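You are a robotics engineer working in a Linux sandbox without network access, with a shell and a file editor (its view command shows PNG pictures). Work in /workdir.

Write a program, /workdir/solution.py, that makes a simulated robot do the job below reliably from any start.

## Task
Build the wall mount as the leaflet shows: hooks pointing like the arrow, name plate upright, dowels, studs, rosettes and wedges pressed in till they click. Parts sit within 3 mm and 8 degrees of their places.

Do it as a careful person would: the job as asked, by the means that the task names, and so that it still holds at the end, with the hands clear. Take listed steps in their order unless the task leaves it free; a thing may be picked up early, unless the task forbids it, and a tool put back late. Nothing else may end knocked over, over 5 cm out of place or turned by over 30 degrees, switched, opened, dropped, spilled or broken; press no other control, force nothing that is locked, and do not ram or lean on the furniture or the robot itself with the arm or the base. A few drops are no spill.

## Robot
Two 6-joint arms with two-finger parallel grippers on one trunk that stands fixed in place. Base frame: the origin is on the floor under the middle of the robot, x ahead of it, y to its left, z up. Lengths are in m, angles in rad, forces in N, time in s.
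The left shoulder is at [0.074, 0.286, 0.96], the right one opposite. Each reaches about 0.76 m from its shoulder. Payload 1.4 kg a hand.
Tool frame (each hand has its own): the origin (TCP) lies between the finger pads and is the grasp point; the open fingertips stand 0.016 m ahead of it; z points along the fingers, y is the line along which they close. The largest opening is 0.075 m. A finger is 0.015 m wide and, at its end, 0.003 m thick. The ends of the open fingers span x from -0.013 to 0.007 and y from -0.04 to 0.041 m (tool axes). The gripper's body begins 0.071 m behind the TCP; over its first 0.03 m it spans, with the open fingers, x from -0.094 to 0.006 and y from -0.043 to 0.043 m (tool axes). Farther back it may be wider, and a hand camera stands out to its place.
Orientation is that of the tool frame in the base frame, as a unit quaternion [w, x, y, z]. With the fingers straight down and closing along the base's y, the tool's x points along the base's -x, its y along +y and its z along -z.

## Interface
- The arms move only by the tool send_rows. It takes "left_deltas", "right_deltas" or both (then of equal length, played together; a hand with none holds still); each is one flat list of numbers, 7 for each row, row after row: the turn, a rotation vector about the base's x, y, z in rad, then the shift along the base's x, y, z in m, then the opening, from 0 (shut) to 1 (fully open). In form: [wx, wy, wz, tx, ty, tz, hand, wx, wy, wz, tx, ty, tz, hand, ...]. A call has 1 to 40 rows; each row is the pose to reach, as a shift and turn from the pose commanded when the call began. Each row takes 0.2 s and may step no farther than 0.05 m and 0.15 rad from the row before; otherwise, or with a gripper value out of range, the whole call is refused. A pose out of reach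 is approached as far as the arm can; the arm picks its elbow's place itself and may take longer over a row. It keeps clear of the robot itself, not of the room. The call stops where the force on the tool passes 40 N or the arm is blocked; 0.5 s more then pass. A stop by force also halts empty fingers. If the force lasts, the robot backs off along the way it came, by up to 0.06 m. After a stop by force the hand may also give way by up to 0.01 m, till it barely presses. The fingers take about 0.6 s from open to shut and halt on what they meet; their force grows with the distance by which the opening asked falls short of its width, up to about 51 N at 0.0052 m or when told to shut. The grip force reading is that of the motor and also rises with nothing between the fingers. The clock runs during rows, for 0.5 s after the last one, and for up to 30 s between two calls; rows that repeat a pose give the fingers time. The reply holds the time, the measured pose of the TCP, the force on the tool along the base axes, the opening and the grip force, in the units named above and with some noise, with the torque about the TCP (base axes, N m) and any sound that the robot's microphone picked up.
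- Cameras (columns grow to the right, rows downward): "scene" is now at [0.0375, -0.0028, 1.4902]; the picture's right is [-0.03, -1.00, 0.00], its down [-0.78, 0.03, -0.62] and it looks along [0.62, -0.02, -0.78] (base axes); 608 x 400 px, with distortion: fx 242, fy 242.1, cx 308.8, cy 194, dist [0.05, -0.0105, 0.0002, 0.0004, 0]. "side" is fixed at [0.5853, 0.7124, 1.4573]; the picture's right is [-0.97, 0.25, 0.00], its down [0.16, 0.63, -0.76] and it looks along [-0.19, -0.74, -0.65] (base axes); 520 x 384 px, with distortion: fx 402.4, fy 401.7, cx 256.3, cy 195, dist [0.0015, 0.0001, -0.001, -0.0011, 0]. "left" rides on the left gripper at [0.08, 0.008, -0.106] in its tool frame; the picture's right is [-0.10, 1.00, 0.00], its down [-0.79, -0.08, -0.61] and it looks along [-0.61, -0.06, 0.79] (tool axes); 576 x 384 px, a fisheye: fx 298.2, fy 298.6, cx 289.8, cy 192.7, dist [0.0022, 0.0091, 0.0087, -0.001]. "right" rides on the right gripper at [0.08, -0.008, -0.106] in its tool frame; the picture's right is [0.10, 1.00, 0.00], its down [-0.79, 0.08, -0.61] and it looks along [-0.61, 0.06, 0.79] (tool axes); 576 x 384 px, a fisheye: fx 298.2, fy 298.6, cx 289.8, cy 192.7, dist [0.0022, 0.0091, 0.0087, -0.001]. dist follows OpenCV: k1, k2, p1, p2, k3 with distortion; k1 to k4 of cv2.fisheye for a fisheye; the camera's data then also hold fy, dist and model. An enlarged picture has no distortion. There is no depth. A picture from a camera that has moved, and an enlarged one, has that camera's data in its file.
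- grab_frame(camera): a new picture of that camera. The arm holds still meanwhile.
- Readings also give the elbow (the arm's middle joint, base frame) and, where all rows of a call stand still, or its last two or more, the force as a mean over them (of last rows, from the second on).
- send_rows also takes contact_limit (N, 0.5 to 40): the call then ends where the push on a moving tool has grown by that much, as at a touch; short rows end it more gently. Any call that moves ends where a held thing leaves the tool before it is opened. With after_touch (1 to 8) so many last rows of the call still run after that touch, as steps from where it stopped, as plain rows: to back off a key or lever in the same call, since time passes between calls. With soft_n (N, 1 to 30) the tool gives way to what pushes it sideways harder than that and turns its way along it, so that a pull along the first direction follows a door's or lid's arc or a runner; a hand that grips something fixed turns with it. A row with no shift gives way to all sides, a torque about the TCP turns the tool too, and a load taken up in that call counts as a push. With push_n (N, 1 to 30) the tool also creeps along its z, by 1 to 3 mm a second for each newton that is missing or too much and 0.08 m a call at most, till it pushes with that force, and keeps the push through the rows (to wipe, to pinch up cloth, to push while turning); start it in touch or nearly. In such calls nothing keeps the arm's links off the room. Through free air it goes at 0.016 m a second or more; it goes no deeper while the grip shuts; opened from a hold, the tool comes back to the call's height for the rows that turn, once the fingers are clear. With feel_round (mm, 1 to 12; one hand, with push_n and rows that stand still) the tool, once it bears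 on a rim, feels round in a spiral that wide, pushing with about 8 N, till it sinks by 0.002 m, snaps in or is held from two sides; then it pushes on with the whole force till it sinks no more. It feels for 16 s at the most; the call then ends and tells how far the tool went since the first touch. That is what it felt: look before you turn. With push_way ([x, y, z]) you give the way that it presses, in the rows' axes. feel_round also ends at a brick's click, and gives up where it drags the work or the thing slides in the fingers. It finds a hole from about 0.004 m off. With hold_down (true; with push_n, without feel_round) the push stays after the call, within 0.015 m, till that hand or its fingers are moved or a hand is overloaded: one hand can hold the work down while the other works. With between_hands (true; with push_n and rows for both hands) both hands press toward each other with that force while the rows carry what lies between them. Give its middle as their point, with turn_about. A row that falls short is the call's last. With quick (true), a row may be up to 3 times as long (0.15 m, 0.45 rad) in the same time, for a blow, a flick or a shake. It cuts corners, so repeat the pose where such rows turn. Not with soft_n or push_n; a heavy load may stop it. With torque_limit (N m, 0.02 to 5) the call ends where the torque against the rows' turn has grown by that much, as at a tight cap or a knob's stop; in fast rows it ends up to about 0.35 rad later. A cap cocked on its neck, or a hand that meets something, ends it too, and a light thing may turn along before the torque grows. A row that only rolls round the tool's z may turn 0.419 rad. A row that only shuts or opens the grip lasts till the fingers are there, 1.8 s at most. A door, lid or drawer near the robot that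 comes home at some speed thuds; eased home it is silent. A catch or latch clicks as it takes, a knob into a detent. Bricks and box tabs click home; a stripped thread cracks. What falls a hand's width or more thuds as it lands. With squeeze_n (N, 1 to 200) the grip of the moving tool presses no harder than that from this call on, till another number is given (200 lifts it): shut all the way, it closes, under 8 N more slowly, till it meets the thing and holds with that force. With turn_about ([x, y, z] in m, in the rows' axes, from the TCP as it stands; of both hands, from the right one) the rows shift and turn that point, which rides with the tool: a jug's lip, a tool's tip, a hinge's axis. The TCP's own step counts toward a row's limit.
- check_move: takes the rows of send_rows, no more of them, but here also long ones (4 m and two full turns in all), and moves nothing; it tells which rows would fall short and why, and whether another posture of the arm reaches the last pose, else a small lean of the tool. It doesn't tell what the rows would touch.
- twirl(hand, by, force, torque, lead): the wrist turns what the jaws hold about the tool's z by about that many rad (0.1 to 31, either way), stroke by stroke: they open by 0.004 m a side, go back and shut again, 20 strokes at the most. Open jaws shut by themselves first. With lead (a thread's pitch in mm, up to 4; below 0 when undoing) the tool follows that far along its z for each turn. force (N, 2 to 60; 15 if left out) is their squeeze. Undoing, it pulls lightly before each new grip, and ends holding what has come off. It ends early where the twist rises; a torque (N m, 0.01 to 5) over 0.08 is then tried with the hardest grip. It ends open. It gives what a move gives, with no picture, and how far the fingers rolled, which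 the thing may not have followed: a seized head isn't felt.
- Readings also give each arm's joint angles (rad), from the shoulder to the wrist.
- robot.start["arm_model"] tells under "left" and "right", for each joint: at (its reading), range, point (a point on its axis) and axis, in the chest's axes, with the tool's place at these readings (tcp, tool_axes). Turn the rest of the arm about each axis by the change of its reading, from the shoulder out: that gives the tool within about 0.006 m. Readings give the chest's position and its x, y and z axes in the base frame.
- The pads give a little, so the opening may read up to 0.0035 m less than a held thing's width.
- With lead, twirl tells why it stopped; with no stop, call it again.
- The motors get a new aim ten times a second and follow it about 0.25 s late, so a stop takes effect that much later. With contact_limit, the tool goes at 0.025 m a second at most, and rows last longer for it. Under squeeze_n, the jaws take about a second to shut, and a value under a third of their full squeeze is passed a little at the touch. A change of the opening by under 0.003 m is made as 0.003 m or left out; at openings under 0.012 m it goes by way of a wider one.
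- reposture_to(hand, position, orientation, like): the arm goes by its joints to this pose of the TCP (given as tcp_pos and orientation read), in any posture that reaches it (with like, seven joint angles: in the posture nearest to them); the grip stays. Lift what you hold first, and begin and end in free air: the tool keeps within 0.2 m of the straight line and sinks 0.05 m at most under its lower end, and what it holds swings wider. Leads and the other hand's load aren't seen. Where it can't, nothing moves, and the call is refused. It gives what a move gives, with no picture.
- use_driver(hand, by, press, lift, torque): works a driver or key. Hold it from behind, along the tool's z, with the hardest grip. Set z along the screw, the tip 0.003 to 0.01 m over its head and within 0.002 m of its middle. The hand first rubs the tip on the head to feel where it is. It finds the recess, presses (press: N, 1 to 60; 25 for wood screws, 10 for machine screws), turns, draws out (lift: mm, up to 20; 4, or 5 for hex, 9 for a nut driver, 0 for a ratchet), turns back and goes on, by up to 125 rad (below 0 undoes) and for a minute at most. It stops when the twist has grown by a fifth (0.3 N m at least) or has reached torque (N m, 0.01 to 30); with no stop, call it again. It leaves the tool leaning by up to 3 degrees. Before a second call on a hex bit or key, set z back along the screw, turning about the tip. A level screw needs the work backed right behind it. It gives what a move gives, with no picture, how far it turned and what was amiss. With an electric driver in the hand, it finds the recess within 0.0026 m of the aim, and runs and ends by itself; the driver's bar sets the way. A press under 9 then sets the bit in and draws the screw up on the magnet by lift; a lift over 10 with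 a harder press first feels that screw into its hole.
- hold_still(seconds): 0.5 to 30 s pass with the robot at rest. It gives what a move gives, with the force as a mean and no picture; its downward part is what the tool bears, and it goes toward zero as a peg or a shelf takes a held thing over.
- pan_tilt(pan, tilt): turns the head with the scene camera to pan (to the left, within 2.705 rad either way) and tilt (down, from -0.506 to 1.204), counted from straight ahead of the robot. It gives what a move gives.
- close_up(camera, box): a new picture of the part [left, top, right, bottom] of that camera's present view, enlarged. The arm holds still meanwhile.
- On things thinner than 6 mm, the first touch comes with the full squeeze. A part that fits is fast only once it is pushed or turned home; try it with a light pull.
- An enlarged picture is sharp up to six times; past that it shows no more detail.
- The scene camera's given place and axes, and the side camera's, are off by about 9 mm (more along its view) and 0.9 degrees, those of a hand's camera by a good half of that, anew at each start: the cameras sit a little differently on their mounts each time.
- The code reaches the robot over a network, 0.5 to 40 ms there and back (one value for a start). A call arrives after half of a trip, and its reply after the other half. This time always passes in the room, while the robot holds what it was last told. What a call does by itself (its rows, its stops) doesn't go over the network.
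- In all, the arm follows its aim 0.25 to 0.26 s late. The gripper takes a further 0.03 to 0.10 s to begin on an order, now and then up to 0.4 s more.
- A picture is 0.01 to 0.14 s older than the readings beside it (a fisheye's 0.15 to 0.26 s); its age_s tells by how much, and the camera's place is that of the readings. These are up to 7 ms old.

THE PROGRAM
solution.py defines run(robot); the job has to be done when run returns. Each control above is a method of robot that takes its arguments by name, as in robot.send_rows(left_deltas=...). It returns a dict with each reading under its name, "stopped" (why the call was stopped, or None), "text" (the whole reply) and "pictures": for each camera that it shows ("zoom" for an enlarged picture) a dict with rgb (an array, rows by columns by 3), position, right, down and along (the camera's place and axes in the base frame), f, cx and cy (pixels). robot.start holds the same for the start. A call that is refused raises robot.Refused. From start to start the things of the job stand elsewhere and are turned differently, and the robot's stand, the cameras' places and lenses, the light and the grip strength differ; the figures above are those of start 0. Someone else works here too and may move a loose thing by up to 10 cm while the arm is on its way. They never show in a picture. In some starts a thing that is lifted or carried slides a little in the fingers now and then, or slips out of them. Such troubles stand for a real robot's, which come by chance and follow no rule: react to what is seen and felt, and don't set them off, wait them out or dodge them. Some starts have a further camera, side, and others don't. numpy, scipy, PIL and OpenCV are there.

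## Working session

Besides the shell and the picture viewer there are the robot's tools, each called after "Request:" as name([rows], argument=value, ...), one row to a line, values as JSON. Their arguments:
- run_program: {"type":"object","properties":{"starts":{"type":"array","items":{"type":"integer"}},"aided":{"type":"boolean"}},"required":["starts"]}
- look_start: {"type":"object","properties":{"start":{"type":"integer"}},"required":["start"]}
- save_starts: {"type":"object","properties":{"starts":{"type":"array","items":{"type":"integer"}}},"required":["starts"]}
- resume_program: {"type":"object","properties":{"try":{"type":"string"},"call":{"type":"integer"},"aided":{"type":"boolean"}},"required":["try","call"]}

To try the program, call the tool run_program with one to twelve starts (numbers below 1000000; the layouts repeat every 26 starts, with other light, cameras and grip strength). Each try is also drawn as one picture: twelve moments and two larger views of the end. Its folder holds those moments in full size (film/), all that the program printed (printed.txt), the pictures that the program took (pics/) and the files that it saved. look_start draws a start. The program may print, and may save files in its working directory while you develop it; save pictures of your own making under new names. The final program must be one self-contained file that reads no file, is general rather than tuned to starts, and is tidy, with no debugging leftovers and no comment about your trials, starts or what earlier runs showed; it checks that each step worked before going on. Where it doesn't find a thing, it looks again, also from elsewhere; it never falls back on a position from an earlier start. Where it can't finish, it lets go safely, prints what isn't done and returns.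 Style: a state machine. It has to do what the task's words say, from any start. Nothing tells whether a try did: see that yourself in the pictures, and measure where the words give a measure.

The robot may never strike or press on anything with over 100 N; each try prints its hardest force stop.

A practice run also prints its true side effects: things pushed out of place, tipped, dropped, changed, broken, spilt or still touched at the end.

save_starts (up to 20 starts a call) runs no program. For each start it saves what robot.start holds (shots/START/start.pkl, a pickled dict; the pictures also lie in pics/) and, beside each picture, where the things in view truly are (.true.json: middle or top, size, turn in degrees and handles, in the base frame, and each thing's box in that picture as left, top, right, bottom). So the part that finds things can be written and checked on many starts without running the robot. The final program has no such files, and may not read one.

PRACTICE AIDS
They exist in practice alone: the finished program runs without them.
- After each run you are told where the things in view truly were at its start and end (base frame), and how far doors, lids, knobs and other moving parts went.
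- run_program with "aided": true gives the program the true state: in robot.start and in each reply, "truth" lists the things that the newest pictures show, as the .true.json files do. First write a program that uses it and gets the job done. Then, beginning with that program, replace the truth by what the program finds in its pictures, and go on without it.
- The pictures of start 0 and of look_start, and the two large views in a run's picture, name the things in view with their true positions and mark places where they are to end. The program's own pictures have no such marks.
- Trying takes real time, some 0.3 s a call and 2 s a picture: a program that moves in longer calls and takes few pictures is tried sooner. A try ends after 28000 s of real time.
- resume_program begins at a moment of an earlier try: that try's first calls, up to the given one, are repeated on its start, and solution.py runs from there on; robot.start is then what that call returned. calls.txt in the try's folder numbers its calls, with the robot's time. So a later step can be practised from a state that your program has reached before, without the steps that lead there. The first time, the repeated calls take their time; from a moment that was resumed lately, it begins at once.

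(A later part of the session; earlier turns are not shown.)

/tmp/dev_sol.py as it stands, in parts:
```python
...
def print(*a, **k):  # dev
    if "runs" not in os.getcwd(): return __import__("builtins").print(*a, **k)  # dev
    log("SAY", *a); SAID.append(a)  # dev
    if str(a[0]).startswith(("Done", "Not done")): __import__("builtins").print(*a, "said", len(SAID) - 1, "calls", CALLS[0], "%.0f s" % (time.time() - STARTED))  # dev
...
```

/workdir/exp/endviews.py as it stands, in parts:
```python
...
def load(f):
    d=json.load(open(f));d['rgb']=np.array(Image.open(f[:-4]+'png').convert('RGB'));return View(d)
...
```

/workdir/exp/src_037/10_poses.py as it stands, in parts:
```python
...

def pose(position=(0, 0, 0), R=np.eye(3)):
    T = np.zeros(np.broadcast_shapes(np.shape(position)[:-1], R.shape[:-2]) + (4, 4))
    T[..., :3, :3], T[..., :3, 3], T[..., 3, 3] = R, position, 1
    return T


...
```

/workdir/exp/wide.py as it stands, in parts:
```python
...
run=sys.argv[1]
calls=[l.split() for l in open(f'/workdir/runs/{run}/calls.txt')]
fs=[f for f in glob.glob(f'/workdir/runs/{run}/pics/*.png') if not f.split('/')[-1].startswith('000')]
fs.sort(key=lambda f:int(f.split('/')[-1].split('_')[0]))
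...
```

Request:
run_program(starts=[1027,1029,1030,1031,1032])

```text
start 1027: the program ran to its end; ended at 1943 s after 1055 calls; force stops 0; side effects: none; picture: runs/041_start1027/film.png
truly, at the start (base frame, m): walnut batten middle [0.518, 0.243, 0.758], turned -90.0 degrees; pine hook middle [0.473, 0.454, 0.76], turned 179.0 degrees; pine hook middle [0.354, 0.4, 0.786], turned 148.0 degrees; walnut batten middle [0.518, -0.247, 0.758], turned -90.0 degrees; pine hook middle [0.571, 0.466, 0.749], turned -165.0 degrees; pine hook middle [0.383, 0.292, 0.786], turned -166.0 degrees; name plate middle [0.38, -0.002, 0.755], turned -90.0 degrees; maple dowel middle [0.411, -0.09, 0.768], turned 98.0 degrees; maple dowel middle [0.377, -0.199, 0.768], turned 109.0 degrees; maple dowel middle [0.468, -0.432, 0.757], turned 128.0 degrees; maple dowel middle [0.679, -0.233, 0.757], turned -50.0 degrees; red wedge middle [0.393, -0.38, 0.769], turned -90.0 degrees; red wedge middle [0.463, -0.38, 0.769], turned -90.0 degrees; red wedge middle [0.533, -0.38, 0.769], turned -90.0 degrees; red wedge middle [0.603, -0.38, 0.769], turned -90.0 degrees; brass stud middle [0.35, 0.247, 0.766], turned -61.0 degrees
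truly, at the end (base frame, m): walnut batten middle [0.54, 0.074, 0.777], turned -90.0 degrees; pine hook middle [0.485, 0.074, 0.804], turned -90.0 degrees; pine hook middle [0.591, -0.077, 0.805], turned -90.0 degrees; walnut batten middle [0.539, -0.077, 0.777], turned -90.0 degrees; pine hook middle [0.508, -0.078, 0.805], turned -90.0 degrees; pine hook middle [0.59, 0.073, 0.805], turned -90.0 degrees; name plate middle [0.538, -0.002, 0.774], turned -90.0 degrees; maple dowel middle [0.618, 0.073, 0.774], turned 97.0 degrees; maple dowel middle [0.617, -0.077, 0.774], turned 110.0 degrees; maple dowel middle [0.459, -0.076, 0.774], turned 52.0 degrees; maple dowel middle [0.46, 0.074, 0.774], turned -62.0 degrees; red wedge middle [0.393, -0.38, 0.769], turned -90.0 degrees; red wedge middle [0.463, -0.38, 0.769], turned -90.0 degrees; red wedge middle [0.533, -0.38, 0.769], turned -90.0 degrees; red wedge middle [0.603, -0.38, 0.769], turned -90.0 degrees; brass stud middle [0.539, 0.029, 0.775], turned -166.0 degrees
carry: the left hand did not get through: stopped in row 6 (left hand): the held thing left the tool; the commanded pose is now the measured one
The batten has left the fingers.
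carry: the right hand did not get through: stopped in row 8 (right hand): the held thing left the tool; the commanded pose is now the measured one
The batten has left the fingers.
grasp: the fingers met something beside the hook
grasp: the fingers stay 4 mm short of their place on the hook
align: the hand or the hook met something on the way down
align: the hand or the hook met something on the way down
align: the hand or the hook met something on the way down
The hook is not where it was taken to be.
align: there is no room to put the hook down as it is held
recover: there is no room to put the hook down as it is held
recover: there is no room to put the hook down as it is held
The hook is not where it was taken to be.
The hook is not where it was taken to be.
The hook is not where it was taken to be.
The hook is not where it was taken to be.
grasp: the fingers did not shut on the hook as planned
The hook is not where it was taken to be.
No loose hook is to be seen.
Not done: 1 x hook, 4 x wedge

start 1029: the program ran to its end; ended at 1213 s after 788 calls; force stops 0; side effects: none; picture: runs/041_start1029/film.png
truly, at the start (base frame, m): walnut batten middle [0.468, 0.243, 0.758], turned -90.0 degrees; pine hook middle [0.606, 0.344, 0.786], turned -162.0 degrees; pine hook middle [0.394, 0.409, 0.786], turned 92.0 degrees; walnut batten middle [0.468, -0.247, 0.758], turned -90.0 degrees; pine hook middle [0.336, 0.213, 0.786], turned -118.0 degrees; pine hook middle [0.438, 0.339, 0.786], turned 16.0 degrees; name plate middle [0.332, 0.045, 0.755], turned -174.0 degrees; maple dowel middle [0.279, -0.233, 0.757], turned -40.0 degrees; maple dowel middle [0.337, -0.123, 0.768], turned 108.0 degrees; maple dowel middle [0.301, -0.408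, 0.768], turned 38.0 degrees; maple dowel middle [0.595, -0.258, 0.768], turned 132.0 degrees; red wedge middle [0.343, -0.38, 0.769], turned -90.0 degrees; red wedge middle [0.413, -0.38, 0.769], turned -90.0 degrees; red wedge middle [0.483, -0.38, 0.769], turned -90.0 degrees; red wedge middle [0.553, -0.38, 0.769], turned -90.0 degrees; brass stud middle [0.299, 0.167, 0.766], turned -133.0 degrees
truly, at the end (base frame, m): walnut batten middle [0.488, 0.073, 0.777], turned -90.0 degrees; pine hook middle [0.459, -0.076, 0.805], turned -91.0 degrees; pine hook middle [0.459, 0.073, 0.805], turned -91.0 degrees; walnut batten middle [0.488, -0.077, 0.777], turned -90.0 degrees; pine hook middle [0.541, 0.072, 0.805], turned -91.0 degrees; pine hook middle [0.541, -0.077, 0.805], turned -90.0 degrees; name plate middle [0.488, -0.002, 0.774], turned -90.0 degrees; maple dowel middle [0.567, 0.073, 0.774], turned -26.0 degrees; maple dowel middle [0.567, -0.077, 0.774], turned -74.0 degrees; maple dowel middle [0.409, -0.077, 0.774], turned -52.0 degrees; maple dowel middle [0.409, 0.073, 0.774], turned 178.0 degrees; red wedge middle [0.517, -0.077, 0.788], turned -90.0 degrees; red wedge middle [0.435, 0.073, 0.788], turned -91.0 degrees; red wedge middle [0.435, -0.077, 0.788], turned -91.0 degrees; red wedge middle [0.517, 0.073, 0.788], turned -91.0 degrees; brass stud middle [0.488, -0.033, 0.775], turned -148.0 degrees
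The stud is not where it was taken to be.
Done.

start 1030: the program ran to its end; ended at 1124 s after 725 calls; force stops 0; side effects: none; picture: runs/041_start1030/film.png
truly, at the start (base frame, m): walnut batten middle [0.418, 0.343, 0.758], turned -90.0 degrees; pine hook middle [0.412, 0.465, 0.786], turned -98.0 degrees; pine hook middle [0.295, 0.439, 0.786], turned -79.0 degrees; walnut batten middle [0.418, -0.147, 0.758], turned -90.0 degrees; pine hook middle [0.273, 0.515, 0.786], turned -54.0 degrees; pine hook middle [0.541, 0.449, 0.786], turned -106.0 degrees; name plate middle [0.268, 0.142, 0.755], turned 133.0 degrees; maple dowel middle [0.275, -0.158, 0.768], turned -178.0 degrees; maple dowel middle [0.367, -0.235, 0.768], turned -61.0 degrees; maple dowel middle [0.239, -0.206, 0.768], turned 130.0 degrees; maple dowel middle [0.571, 0.008, 0.757], turned 170.0 degrees; red wedge middle [0.293, -0.28, 0.769], turned -90.0 degrees; red wedge middle [0.363, -0.28, 0.769], turned -90.0 degrees; red wedge middle [0.433, -0.28, 0.769], turned -90.0 degrees; red wedge middle [0.503, -0.28, 0.769], turned -90.0 degrees; brass stud middle [0.256, 0.373, 0.766], turned 69.0 degrees
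truly, at the end (base frame, m): walnut batten middle [0.437, 0.173, 0.777], turned -90.0 degrees; pine hook middle [0.408, 0.173, 0.805], turned -91.0 degrees; pine hook middle [0.491, 0.173, 0.805], turned -90.0 degrees; walnut batten middle [0.438, 0.023, 0.777], turned -90.0 degrees; pine hook middle [0.491, 0.023, 0.805], turned -90.0 degrees; pine hook middle [0.409, 0.023, 0.805], turned -90.0 degrees; name plate middle [0.438, 0.098, 0.774], turned -91.0 degrees; maple dowel middle [0.517, 0.023, 0.774], turned -149.0 degrees; maple dowel middle [0.359, 0.173, 0.774], turned -77.0 degrees; maple dowel middle [0.359, 0.023, 0.774], turned 84.0 degrees; maple dowel middle [0.517, 0.173, 0.774], turned 126.0 degrees; red wedge middle [0.467, 0.173, 0.788], turned 90.0 degrees; red wedge middle [0.385, 0.023, 0.788], turned -91.0 degrees; red wedge middle [0.385, 0.173, 0.788], turned -91.0 degrees; red wedge middle [0.467, 0.023, 0.788], turned -90.0 degrees; brass stud middle [0.438, 0.067, 0.775], turned -51.0 degrees
Done.

start 1031: the program ran to its end; ended at 1265 s after 814 calls; force stops 0; side effects: none; picture: runs/041_start1031/film.png
truly, at the start (base frame, m): walnut batten middle [0.468, 0.293, 0.758], turned -90.0 degrees; pine hook middle [0.321, 0.266, 0.786], turned 0.0 degrees; pine hook middle [0.459, 0.352, 0.786], turned -86.0 degrees; walnut batten middle [0.468, -0.197, 0.758], turned -90.0 degrees; pine hook middle [0.296, 0.172, 0.786], turned 180.0 degrees; pine hook middle [0.381, 0.518, 0.749], turned -177.0 degrees; name plate middle [0.33, 0.048, 0.755], turned -90.0 degrees; maple dowel middle [0.317, -0.146, 0.768], turned 133.0 degrees; maple dowel middle [0.329, -0.367, 0.768], turned 117.0 degrees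; maple dowel middle [0.469, -0.37, 0.768], turned 35.0 degrees; maple dowel middle [0.606, -0.243, 0.768], turned -10.0 degrees; red wedge middle [0.343, -0.33, 0.769], turned -90.0 degrees; red wedge middle [0.413, -0.33, 0.769], turned -90.0 degrees; red wedge middle [0.483, -0.33, 0.769], turned -90.0 degrees; red wedge middle [0.553, -0.33, 0.769], turned -90.0 degrees; brass stud middle [0.28, 0.257, 0.755], turned 88.0 degrees
truly, at the end (base frame, m): walnut batten middle [0.487, 0.123, 0.777], turned 90.0 degrees; pine hook middle [0.541, -0.027, 0.805], turned -90.0 degrees; pine hook middle [0.458, 0.123, 0.805], turned -90.0 degrees; walnut batten middle [0.488, -0.027, 0.777], turned -90.0 degrees; pine hook middle [0.54, 0.123, 0.805], turned -90.0 degrees; pine hook middle [0.459, -0.026, 0.805], turned -90.0 degrees; name plate middle [0.488, 0.049, 0.774], turned -90.0 degrees; maple dowel middle [0.567, 0.123, 0.774], turned -48.0 degrees; maple dowel middle [0.567, -0.027, 0.774], turned 87.0 degrees; maple dowel middle [0.409, -0.027, 0.774], turned -25.0 degrees; maple dowel middle [0.409, 0.123, 0.774], turned 171.0 degrees; red wedge middle [0.517, 0.123, 0.788], turned 90.0 degrees; red wedge middle [0.435, 0.123, 0.788], turned -89.0 degrees; red wedge middle [0.435, -0.027, 0.788], turned -90.0 degrees; red wedge middle [0.517, -0.027, 0.788], turned -90.0 degrees; brass stud middle [0.488, 0.079, 0.775], turned -90.0 degrees
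The dowel is not where it was taken to be.
approach: the batten has moved
Done.

start 1032: the program ran to its end; ended at 1289 s after 828 calls; force stops 0; side effects: none; picture: runs/041_start1032/film.png
truly, at the start (base frame, m): walnut batten middle [0.418, 0.293, 0.758], turned -90.0 degrees; pine hook middle [0.275, 0.403, 0.786], turned -17.0 degrees; pine hook middle [0.409, 0.524, 0.749], turned 142.0 degrees; walnut batten middle [0.418, -0.197, 0.758], turned -90.0 degrees; pine hook middle [0.284, 0.344, 0.786], turned -163.0 degrees; pine hook middle [0.509, 0.466, 0.786], turned -105.0 degrees; name plate middle [0.272, 0.008, 0.755], turned -163.0 degrees; maple dowel middle [0.29, -0.218, 0.768], turned -145.0 degrees; maple dowel middle [0.395, -0.3, 0.768], turned -57.0 degrees; maple dowel middle [0.263, -0.261, 0.768], turned -14.0 degrees; maple dowel middle [0.576, -0.196, 0.757], turned 63.0 degrees; red wedge middle [0.293, -0.33, 0.769], turned -90.0 degrees; red wedge middle [0.363, -0.33, 0.769], turned -90.0 degrees; red wedge middle [0.433, -0.33, 0.769], turned -90.0 degrees; red wedge middle [0.503, -0.33, 0.769], turned -90.0 degrees; brass stud middle [0.316, 0.204, 0.766], turned -54.0 degrees
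truly, at the end (base frame, m): walnut batten middle [0.437, 0.122, 0.777], turned -90.0 degrees; pine hook middle [0.491, -0.028, 0.805], turned -90.0 degrees; pine hook middle [0.409, -0.029, 0.805], turned -90.0 degrees; walnut batten middle [0.438, -0.028, 0.777], turned -90.0 degrees; pine hook middle [0.49, 0.122, 0.805], turned -90.0 degrees; pine hook middle [0.408, 0.122, 0.805], turned -90.0 degrees; name plate middle [0.438, 0.048, 0.774], turned -90.0 degrees; maple dowel middle [0.517, 0.122, 0.774], turned -176.0 degrees; maple dowel middle [0.517, -0.027, 0.774], turned -103.0 degrees; maple dowel middle [0.359, -0.028, 0.774], turned -59.0 degrees; maple dowel middle [0.359, 0.122, 0.774], turned 106.0 degrees; red wedge middle [0.467, 0.122, 0.788], turned -90.0 degrees; red wedge middle [0.385, 0.122, 0.788], turned -90.0 degrees; red wedge middle [0.385, -0.028, 0.788], turned -90.0 degrees; red wedge middle [0.467, -0.028, 0.788], turned -91.0 degrees; brass stud middle [0.438, 0.078, 0.775], turned -54.0 degrees
The batten is not where it was taken to be.
approach: the batten has moved
The hook is off its place.
Done.
```

```bash
cd /workdir; wc -l runs/041_start1027/calls.txt; sed -n 640,650p runs/041_start1027/calls.txt | cut -c1-200; ls runs/041_start1027/film; cat exp/pics.py; grep -n "^HOOK" -B1 -A6 src/42_parts.py; grep -n "def hook_shape" -A16 src/42_parts.py
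```

```text
1055 runs/041_start1027/calls.txt
640 1054.1 s grab_frame
641 1054.5 s close_up
642 1057.0 s send_rows
643 1058.8 s send_rows
644 1058.8 s grab_frame
645 1059.1 s close_up
646 1062.1 s send_rows
647 1062.2 s grab_frame
648 1062.5 s close_up
649 1064.8 s send_rows
650 1066.6 s send_rows
00_0s.png
01_104s.png
02_251s.png
03_414s.png
04_646s.png
05_822s.png
06_1041s.png
07_1310s.png
08_1541s.png
09_1627s.png
10_1816s.png
11_1943s.png
import glob,cv2,numpy as np,sys
# pics.py size run:call ...
S=int(sys.argv[1]);ims=[]
for a in sys.argv[2:]:
    run,c=a.split(':');f=glob.glob(f'/workdir/runs/{run}/dbg/{int(c):04d}_*.jpg')[0]
    im=cv2.imread(f);h,w=im.shape[:2];k=S/max(h,w);im=cv2.resize(im,None,fx=k,fy=k,interpolation=cv2.INTER_AREA)
    im=(255*(im/255.)**.8).astype('u1')
    M=np.zeros((S,S,3),'u1');M[:im.shape[0],:im.shape[1]]=im
    cv2.putText(M,a,(3,14),0,.5,(0,0,255),1);ims.append(M)
n=min(len(ims),1300//S);ims+=[ims[0]*0]*(-len(ims)%n)
cv2.imwrite('/workdir/v/a.png',np.vstack([np.hstack(ims[k:k+n]) for k in range(0,len(ims),n)]))
93-               [flat_pose(x, y, 2 * MM) for x, y in ROSETTE_HOLDERS])
94:HOOK = Kind("hook", 4, "pale", hook_shape(),
95-            [(0, 0, 360), (90, 0, 360), (-90, 0, 360), (0, -90, 360), (0, 180, 360), (0, 75, 360)],
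96-            [(70, 0), (-70, 0), (110, 0), (-110, 0), (0, -70), (0, -110), (25, -90), (-25, -90), (65, -90), (-65, -90)])
97-WEDGE = Kind("wedge", 4, "red", wedge_shape(), [(0, 0, 180), (0, 90, 360), (90, 0, 360), (0, 180, 180)],
98-             [(0, 40), (0, 65), (0, 115), (0, 140), (35, 90), (65, 0), (115, 0)],
99-             [flat_pose(x, y, 0) for x, y in WEDGE_RACK])
100-KINDS = (DOWEL, BATTEN, PLATE, STUD, ROSETTE, HOOK, WEDGE)
11:def hook_shape():
12-    bends = ((19.2, 47.8, 7.2, 180, 90), (23, 60, 5, -90, 0), (21.2, 63.2, 6.8, 0, 90), (-5.2, 63.2, 6.8, 90, 180))
13-    profile = [(-12, 0), (12, 0)] + [(x + radius * np.cos(angle), z + radius * np.sin(angle))
14-                                     for x, z, radius, *ends in bends for angle in np.linspace(*ends, 4) * DEG]
15-    shape = Shape(3 * MM, rounding=1 * MM)
16-    shape.add_prism(np.array(profile) * MM, -9.53 * MM, 9.53 * MM, pose(R=rotation(EX * np.pi / 2)),
17-                    pieces=[(0, 1, 2, 17), (2, 3, 16, 17), (3, 4, 15, 16), range(4, 16)])
18-    return shape
19-
20-
21-def wedge_shape():
22-    shape = Shape(2 * MM)
23-    foot, waist, top = (np.c_[rectangle(0, 0, thick, wide), np.full(4, z)] * MM
24-                        for thick, wide, z in ((4.6, 16, 0), (7.2, 18.08, 11), (7.4, 18.08, 36)))
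25-    for low, high in ((foot, waist), (waist, top)):
26-        sides = unit(np.cross(np.roll(low, -1, 0) - low, high - low))
27-        for i in range(4):
```

View /workdir/runs/041_start1027/film.png

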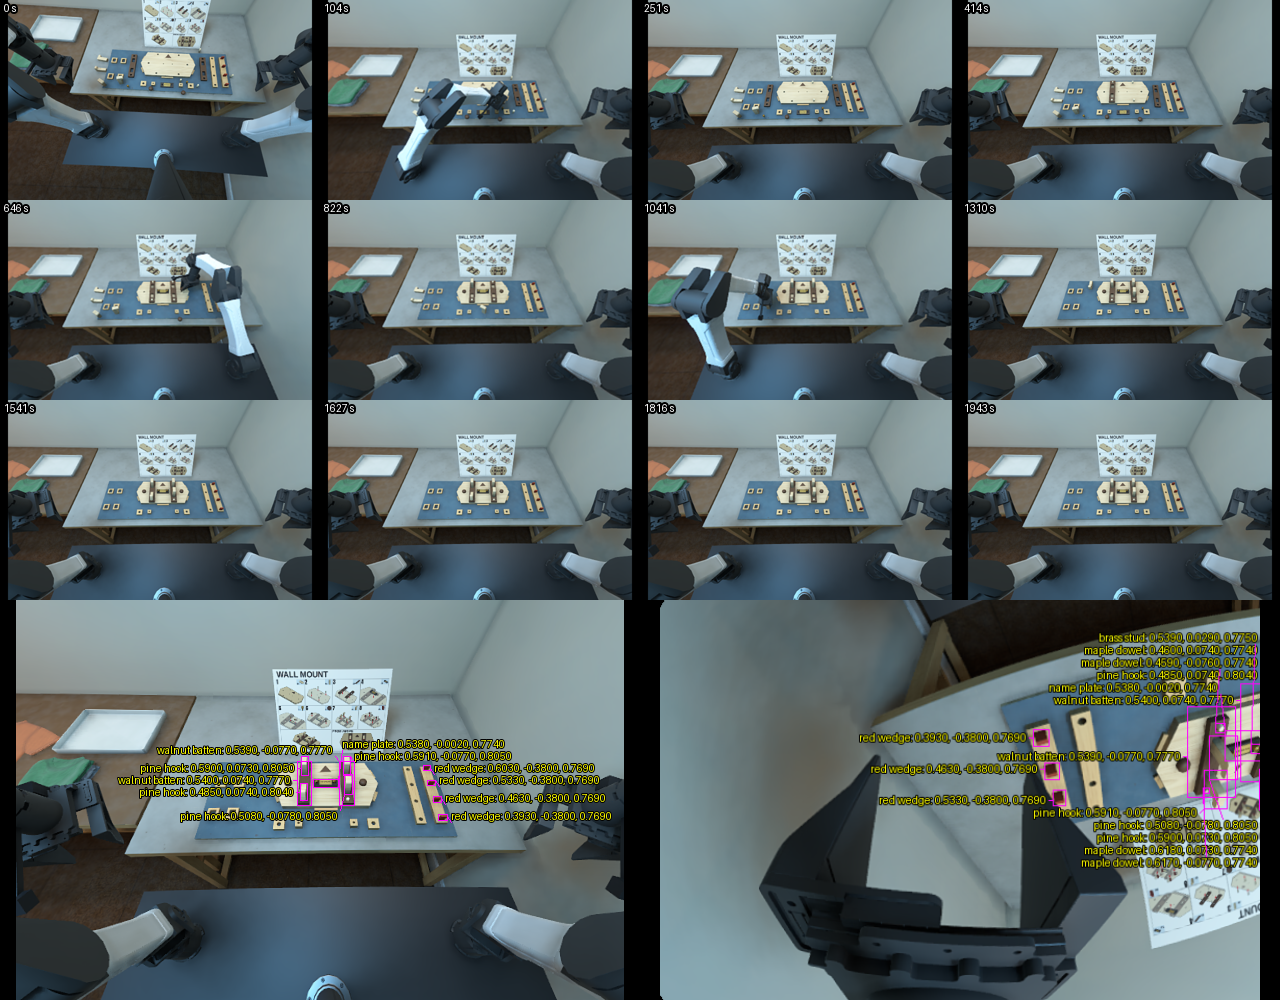

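```bash
cd /workdir && cat > exp/strip.py <<'E'
import glob,cv2,numpy as np,sys,json
run,lo,hi,S,names=sys.argv[1],int(sys.argv[2]),int(sys.argv[3]),int(sys.argv[4]),sys.argv[5].split(',')
T={int(l.split()[0]):l.split()[1] for l in open(f'/workdir/runs/{run}/calls.txt')}
ims=[]
for f in sorted(glob.glob(f'/workdir/runs/{run}/pics/*.png'),key=lambda f:int(f.split('/')[-1].split('_')[0])):
    c,n=f.split('/')[-1][:-4].split('_');c=int(c)
    if lo<=c<=hi and n in names:
        d=json.load(open(f[:-3]+'json'))
        if n=='zoom' and d['position'][2]>1.3: continue
        im=cv2.imread(f);h,w=im.shape[:2];k=S/w;im=cv2.resize(im,None,fx=k,fy=k,interpolation=cv2.INTER_AREA)[:S*2//3]
        im=(255*(im/255.)**.8).astype('u1');M=np.zeros((S*2//3,S,3),'u1');M[:im.shape[0],:im.shape[1]]=im
        cv2.putText(M,'%d%s %ss'%(c,n[0],T.get(c,'')[:-2]),(3,13),0,.45,(0,0,255),1);ims.append(M)
print(len(ims))
n=1320//S;ims+=[ims[0]*0]*(-len(ims)%n)
cv2.imwrite('/workdir/v/a.png',np.vstack([np.hstack(ims[k:k+n]) for k in range(0,len(ims),n)]))
E
python3 exp/strip.py 041_start1027 720 900 188 left,right
```

```text
51
```

View /workdir/v/a.png

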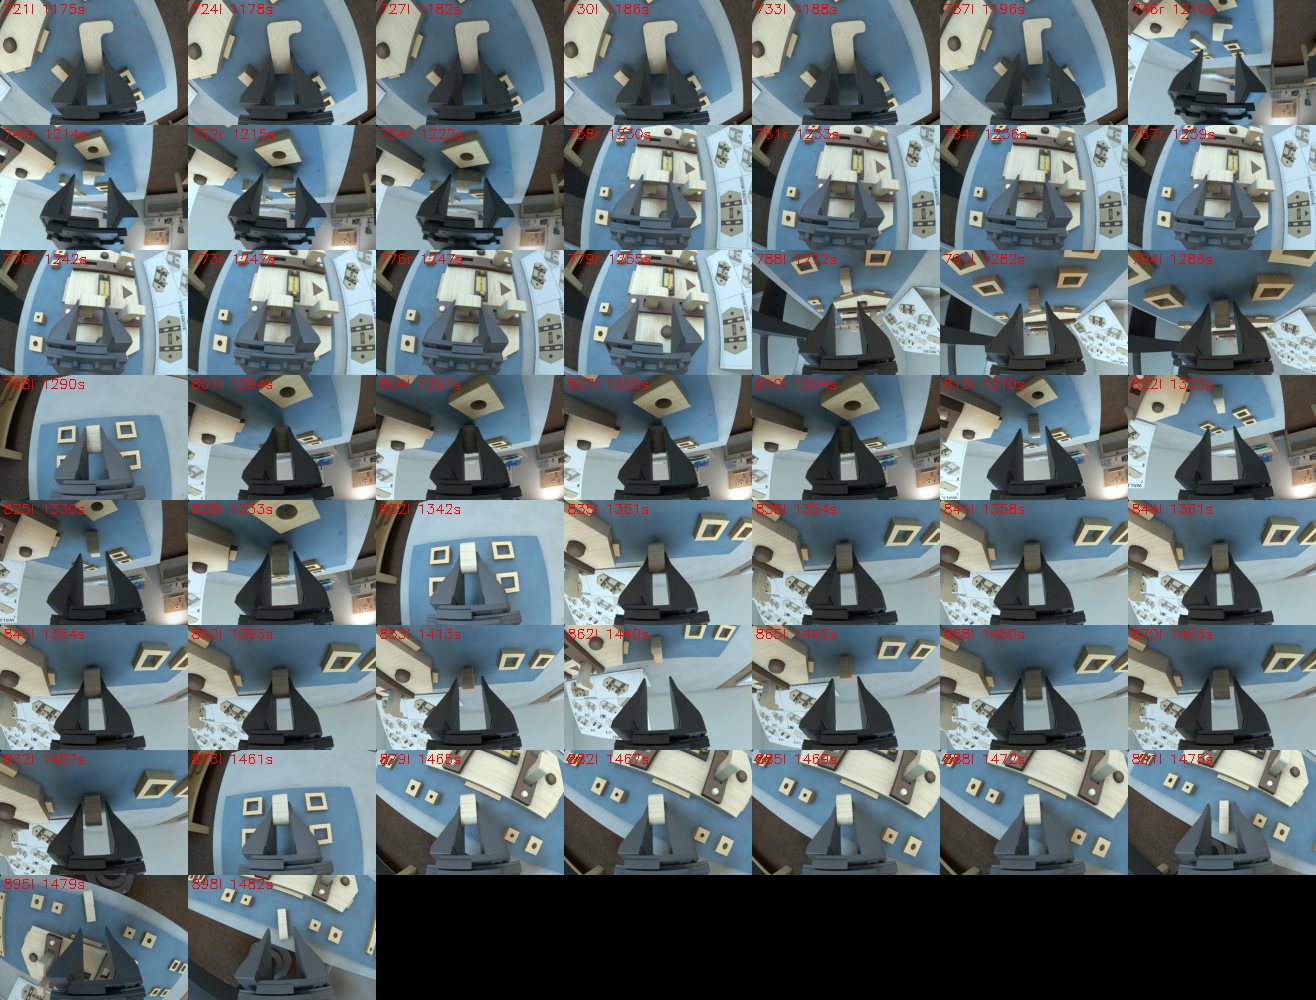

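```bash
cd /workdir && python3 exp/strip.py 041_start1027 895 1055 220 left,right
```

```text
38
```

View /workdir/v/a.png

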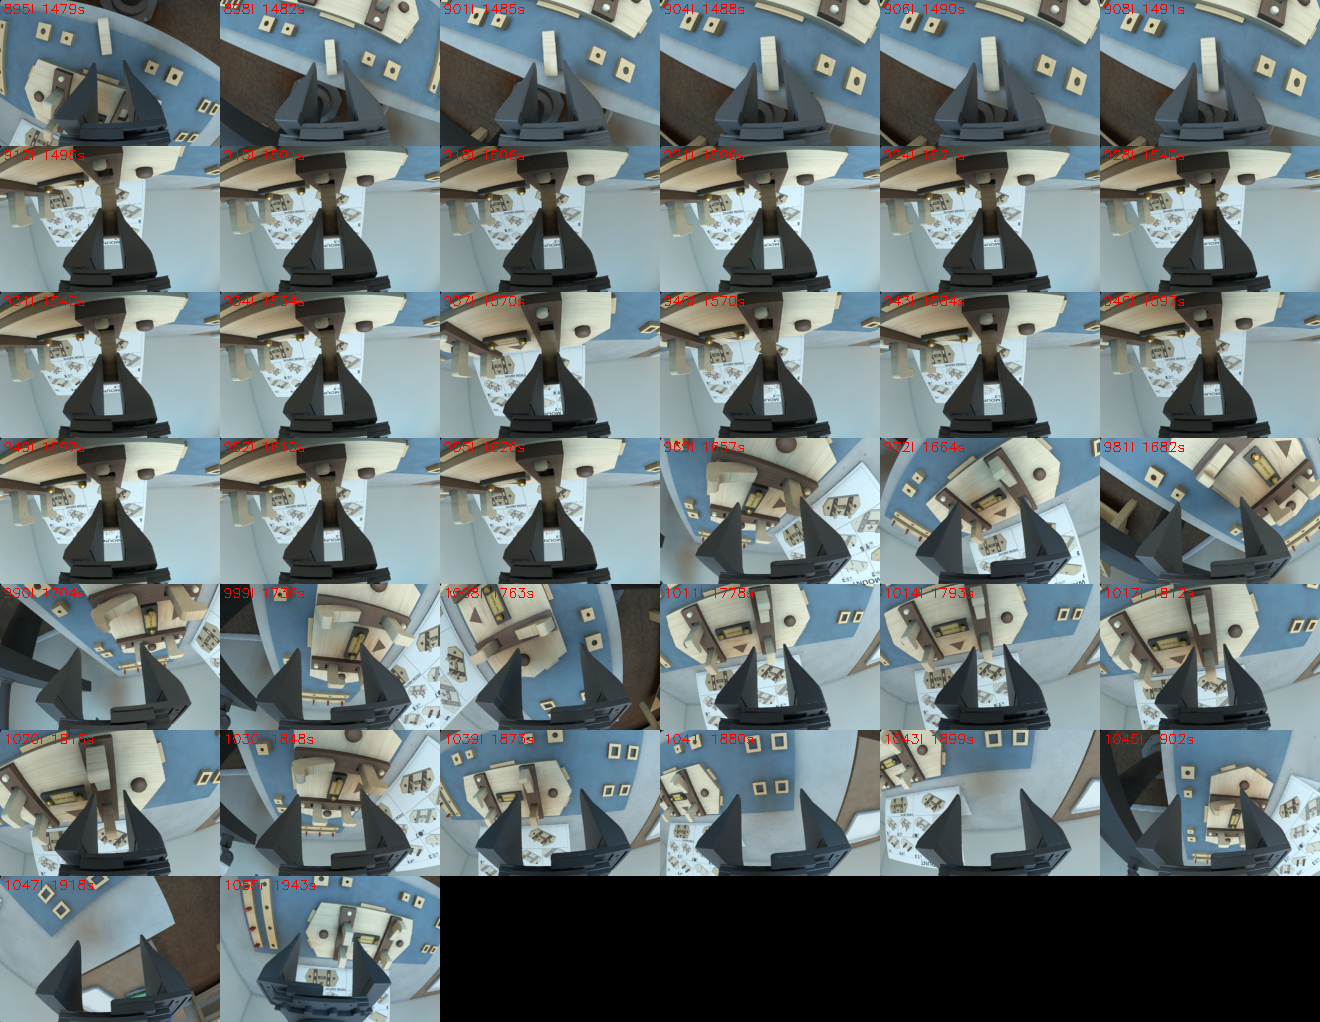

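```bash
cd /workdir && sed -n 908,962p runs/041_start1027/calls.txt | tr '\n' ';'; python3 exp/strip.py 041_start1027 909 1035 220 zoom; sed -n 150,304p src/58_planning.py
```

```text
908 1491.8 s send_rows;909 1491.8 s grab_frame;910 1492.2 s close_up;911 1493.9 s send_rows;912 1495.5 s send_rows;913 1497.3 s send_rows;914 1498.8 s send_rows;915 1501.2 s send_rows;916 1506.2 s send_rows;917 1506.2 s close_up;918 1506.2 s close_up;919 1506.3 s close_up;920 1506.3 s close_up;921 1506.3 s grab_frame;922 1519.6 s send_rows;923 1519.6 s grab_frame;924 1521.5 s send_rows;925 1524.4 s send_rows;926 1524.5 s grab_frame;927 1524.8 s close_up;928 1540.3 s send_rows;929 1540.4 s close_up;930 1540.4 s close_up;931 1540.4 s close_up;932 1540.5 s close_up;933 1540.5 s grab_frame;934 1554.3 s send_rows;935 1554.3 s grab_frame;936 1554.6 s close_up;937 1570.8 s send_rows;938 1570.8 s close_up;939 1570.8 s close_up;940 1570.8 s close_up;941 1570.9 s close_up;942 1570.9 s grab_frame;943 1584.0 s send_rows;944 1584.0 s grab_frame;945 1584.3 s close_up;946 1597.2 s send_rows;947 1597.2 s close_up;948 1597.2 s close_up;949 1597.3 s close_up;950 1597.3 s close_up;951 1597.3 s grab_frame;952 1610.2 s send_rows;953 1610.2 s grab_frame;954 1610.6 s close_up;955 1626.8 s send_rows;956 1626.8 s close_up;957 1626.9 s close_up;958 1626.9 s close_up;959 1627.0 s close_up;960 1627.0 s grab_frame;961 1639.6 s send_rows;962 1639.7 s grab_frame;25
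        left = np.where(np.arange(len(nodes)) > len(stops), tolls, np.inf)
        choices = []
        for _ in range(most):
            ahead = np.flatnonzero(np.isfinite(left))
            onward = tables[ahead] + left[ahead, None]
            totals = tables + (onward.min(0, initial=np.inf) + np.tile(weakness, 2)).astype(np.float32)
            choices.append((totals.argmin(1), ahead[onward.argmin(0)] if len(ahead) else None))
            left = np.where(np.arange(len(nodes)) > len(stops), tolls, totals.min(1) + tolls)
        if not np.isfinite(left[0]):
            return np.inf, []
        legs, visited = [], [0]
        for holds, targets in reversed(choices):
            if visited[-1] <= len(stops):
                hold = holds[visited[-1]]
                legs.append((*divmod(hold, len(weakness)), nodes[visited[-1]], nodes[targets[hold]]))
                visited.append(targets[hold])
        unchecked = [k for k in set(visited) if nodes[k].rooms is None]
        if not unchecked:
            return left[0], legs
        for k in unchecked:
            nodes[k].check(surroundings)
            tables[k] = nodes[k].table.ravel()


def plan_transfer(part, places, arms, surroundings, most):
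    """The first leg of the best way to bring a part to one of the places, or off the board if none are given."""
    kind, grips, sunk = part.kind, grips_of(part.kind), -surroundings.relief.grown(-1).clearance(part.skin)
    if kind in (BATTEN, PLATE) and not lies_level(part):
        grips = also_askew(grips)
    start = Stop(kind, grips, shifted(part.pose, EZ * sunk * (MM < sunk < 3.5 * MM)), arms)
    start.check(surroundings)
    if not len(start.tools):
        return None
    stops = stops_between(kind, grips, arms, surroundings) if most > 1 and places else []
    goals = stops_at(places, grips, arms) if places else stops_between(kind, grips, arms, surroundings, on_board=False)
    cost, legs = cheapest_route(start, stops, goals, surroundings, most)
    if not legs and most > 1 and not lies_level(part):
        goals = stops_between(kind, grips, arms, surroundings, on_board=False, drop=DROP_HEIGHT)
        cost, legs = cheapest_route(start, [], goals, surroundings, 1)
        cost += 9
    if not legs:
        return None
    log("route", kind.name, cost, [(int(a), (t.pose[:3, 3] / MM).round().tolist(), round(float(t.pose[2, 2]), 1)) for a, _, _, t in legs])  # dev
    arm, grip, source, target = legs[0]
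    return Transfer(arms[arm], part, grips.widths[grip], grips.retreats[grip],
                    source.station(arm, grip), target.station(arm, grip), cost)


def plan_release(transfer, held, places, surroundings):
    """Where to let go of a part that lies in the tool frame at held: at one of the places, else on a free spot."""
    kind, arms = transfer.part.kind, [transfer.arm]
    grips = SimpleNamespace(poses=inverse(held)[None], widths=np.array([transfer.width]),
                            retreats=np.array([transfer.retreat]))
    for drop in (None, 0.0, DROP_HEIGHT):
        stops = (stops_at(places, grips, arms) if drop is None
                 else stops_between(kind, grips, arms, surroundings, drop=drop))
        stops = [stop for stop in stops if len(stop.tools)]
        for stop in stops:
            stop.check(surroundings)
        best = min(stops, key=lambda stop: stop.toll + stop.table.min(), default=None)
        if best and len(best.tools):
            return best.station(0, 0)
    return None


def cheapest_pose(arms, tools, costs):
    """The arm and the tool pose with the least of these costs; None if all are infinite."""
    arm, best = np.unravel_index(costs.argmin(), costs.shape)
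    return (arms[arm], tools[best]) if np.isfinite(costs[arm, best]) else None


def plan_look(part, arms, surroundings):
    """The arm and the tool pose from which its camera sees a part best; None if there is none."""
    yaws, tilts, backs = box_corners(np.arange(-150, 151, 15) * DEG, np.arange(-20, 61, 10) * DEG,
                                     (0.075, 0.11, 0.15)).T
    tools = np.array([tool_pose(part.middle, yaw, tilt) @ pose((-0.015, 0, -back))
                      for yaw, tilt, back in zip(yaws, tilts, backs)])
    costs = np.array([strain(arm, tools) for arm in arms]) + tilts ** 2 + 6 * backs
    clear = np.minimum(*map(surroundings.grown[0].clearance,
                            (apply(tools, hand_points(FULL_GAP)), wrist_points(tools))))
    costs += 2 * surroundings.drawbacks(tools, part.skin)
    return cheapest_pose(arms, tools, np.where(clear > 0.015, costs, np.inf))


@functools.lru_cache(maxsize=None)
def touching_poses(yaws):
    """Tool poses in which the shut fingers have their lowest spot at the origin."""
    tools = []
    for yaw, tilt, lean in itertools.product(yaws, range(-30, 56, 5), range(-45, 46, 5)):
        T = tool_pose((0, 0, 0), yaw * DEG, tilt * DEG) @ pose(R=rotation(EX * lean * DEG))
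        if T[2, 2] < -0.55:
            corners = apply(T, box_corners((FINGER[0, 1], FINGER_EDGE), (-3 * MM, 3 * MM), [TIP]))
            lowness = np.exp((corners[:, 2].min() - corners[:, 2]) / MM)
            tools.append(shifted(T, -np.average(corners, 0, lowness)))
    return np.array(tools)


def plan_touch(spot, arms, surroundings, yaws=range(-150, 151, 15), stroke=np.zeros(3), beside=None):
    """The arm and the tool pose with which the shut fingers touch a spot and can go on by the stroke; None if none can.

    Beside is the relief of a thing that they have to come down past.
    """
    tools = shifted(touching_poses(yaws), spot)
    shifts = np.linspace(0, stroke, 4 if stroke.any() else 1)
    costs = np.array([np.max([strain(arm, shifted(tools, by)) for by in (*shifts, EZ * 0.02)], axis=0) for arm in arms])
    fingers, body = finger_points(0, 0), body_points(0)
    keep = np.isfinite(costs).any(0) & (beside is None or beside.clearance(apply(tools, fingers)) > 0)
    tools, costs = tools[keep], costs[:, keep]
    if not keep.any():
        return None
    costs += 2 * (1 - tools[:, 2, 2] ** 2) + 0.1 * (tools[:, 0, 0] + 1)
    costs += 0.3 * surroundings.drawbacks(tools, spot[None])
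    ways = [shifted(tools, by).astype(np.float32) for by in shifts]
    bodies = [surroundings.grown[0].clearance(apply(way, body)) for way in ways]
    tolls = np.full(len(tools), np.inf)
    for grown, (_, _, below, toll) in reversed(list(zip(surroundings.grown, ROOMS))):
        tolls[np.min(bodies + [grown.clearance(apply(way, fingers)) for way in ways], axis=0) > below] = toll
    return cheapest_pose(arms, tools, costs + tolls)


def plan_shove(part, arms, surroundings):
    """The arm, the tool pose, the stroke and the downward force with which the shut fingers move a part to where it is
    easier to take; None if they can't. They push it from the side where there is room, else they draw it by its top."""
    kind, skin, relief = part.kind, part.skin, surroundings.relief
    low, high = skin[:, 2].min(), skin[:, 2].max()
    crowding = Relief(cv2.GaussianBlur(np.maximum(relief.heights - np.float32(low), 0), (0, 0), 25))

    def cost(stroke):
        T = shifted(part.pose, stroke - EZ * max(relief.clearance(skin + stroke), 0))
        end, stop = part.middle + stroke, Stop(kind, grips_of(kind), T, arms)
        stop.check(surroundings)
        remoteness = np.abs(end[:2] - (-0.12, 0)) @ (16, 8)
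        return min(stop.table.min(), 4) + 100 * (crowding.at(end) + overhang(kind, T, relief)) + remoteness

    least = min(relief.clearance(skin), 0) - 1.5 * MM
    strokes = sorted((stroke for length in (0.015, 0.035, 0.06) for stroke in drum(0, 0, length, [0])
                      if relief.clearance(skin + np.linspace(stroke / 12, stroke, 12)[:, None]).min() > least
                      and part.middle[0] + stroke[0] > min(MAT[0] + 0.03, part.middle[0] - MM)), key=cost)
    beside = Relief().plus(shapes_of([part])).grown(2)
    for stroke, gap in itertools.product(strokes[:20], (7 * MM, 14 * MM)):
        way, offsets = unit(stroke), (skin - part.middle) * (1, 1, 0)
        back = gap - (offsets @ way)[np.abs(offsets @ np.cross(EZ, way)) < 5 * MM].min()
        spot = part.middle - way * back
        spot[2] = max(surroundings.grown[2].at(spot) + 2.6 * MM, low + 2.6 * MM, high - 8 * MM)
        tried = any(np.linalg.norm(apply(T, EZ * TIP) - spot) < 0.012 for T in surroundings.failures)
        if spot[2] < high - 2 * MM and not tried:
            found = plan_touch(spot, arms, surroundings, stroke=stroke + way * (gap - 3 * MM), beside=beside)
            if found:
                return *found, stroke + way * (gap - 3 * MM), 0
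    top = skin[(skin[:, 2] - np.linalg.norm((skin - part.middle)[:, :2], axis=1)).argmax()]
    for stroke in strokes[:4]:
        found = plan_touch(top, arms, surroundings, stroke=stroke)
        if found:
            return *found, stroke, 6
    return None
```

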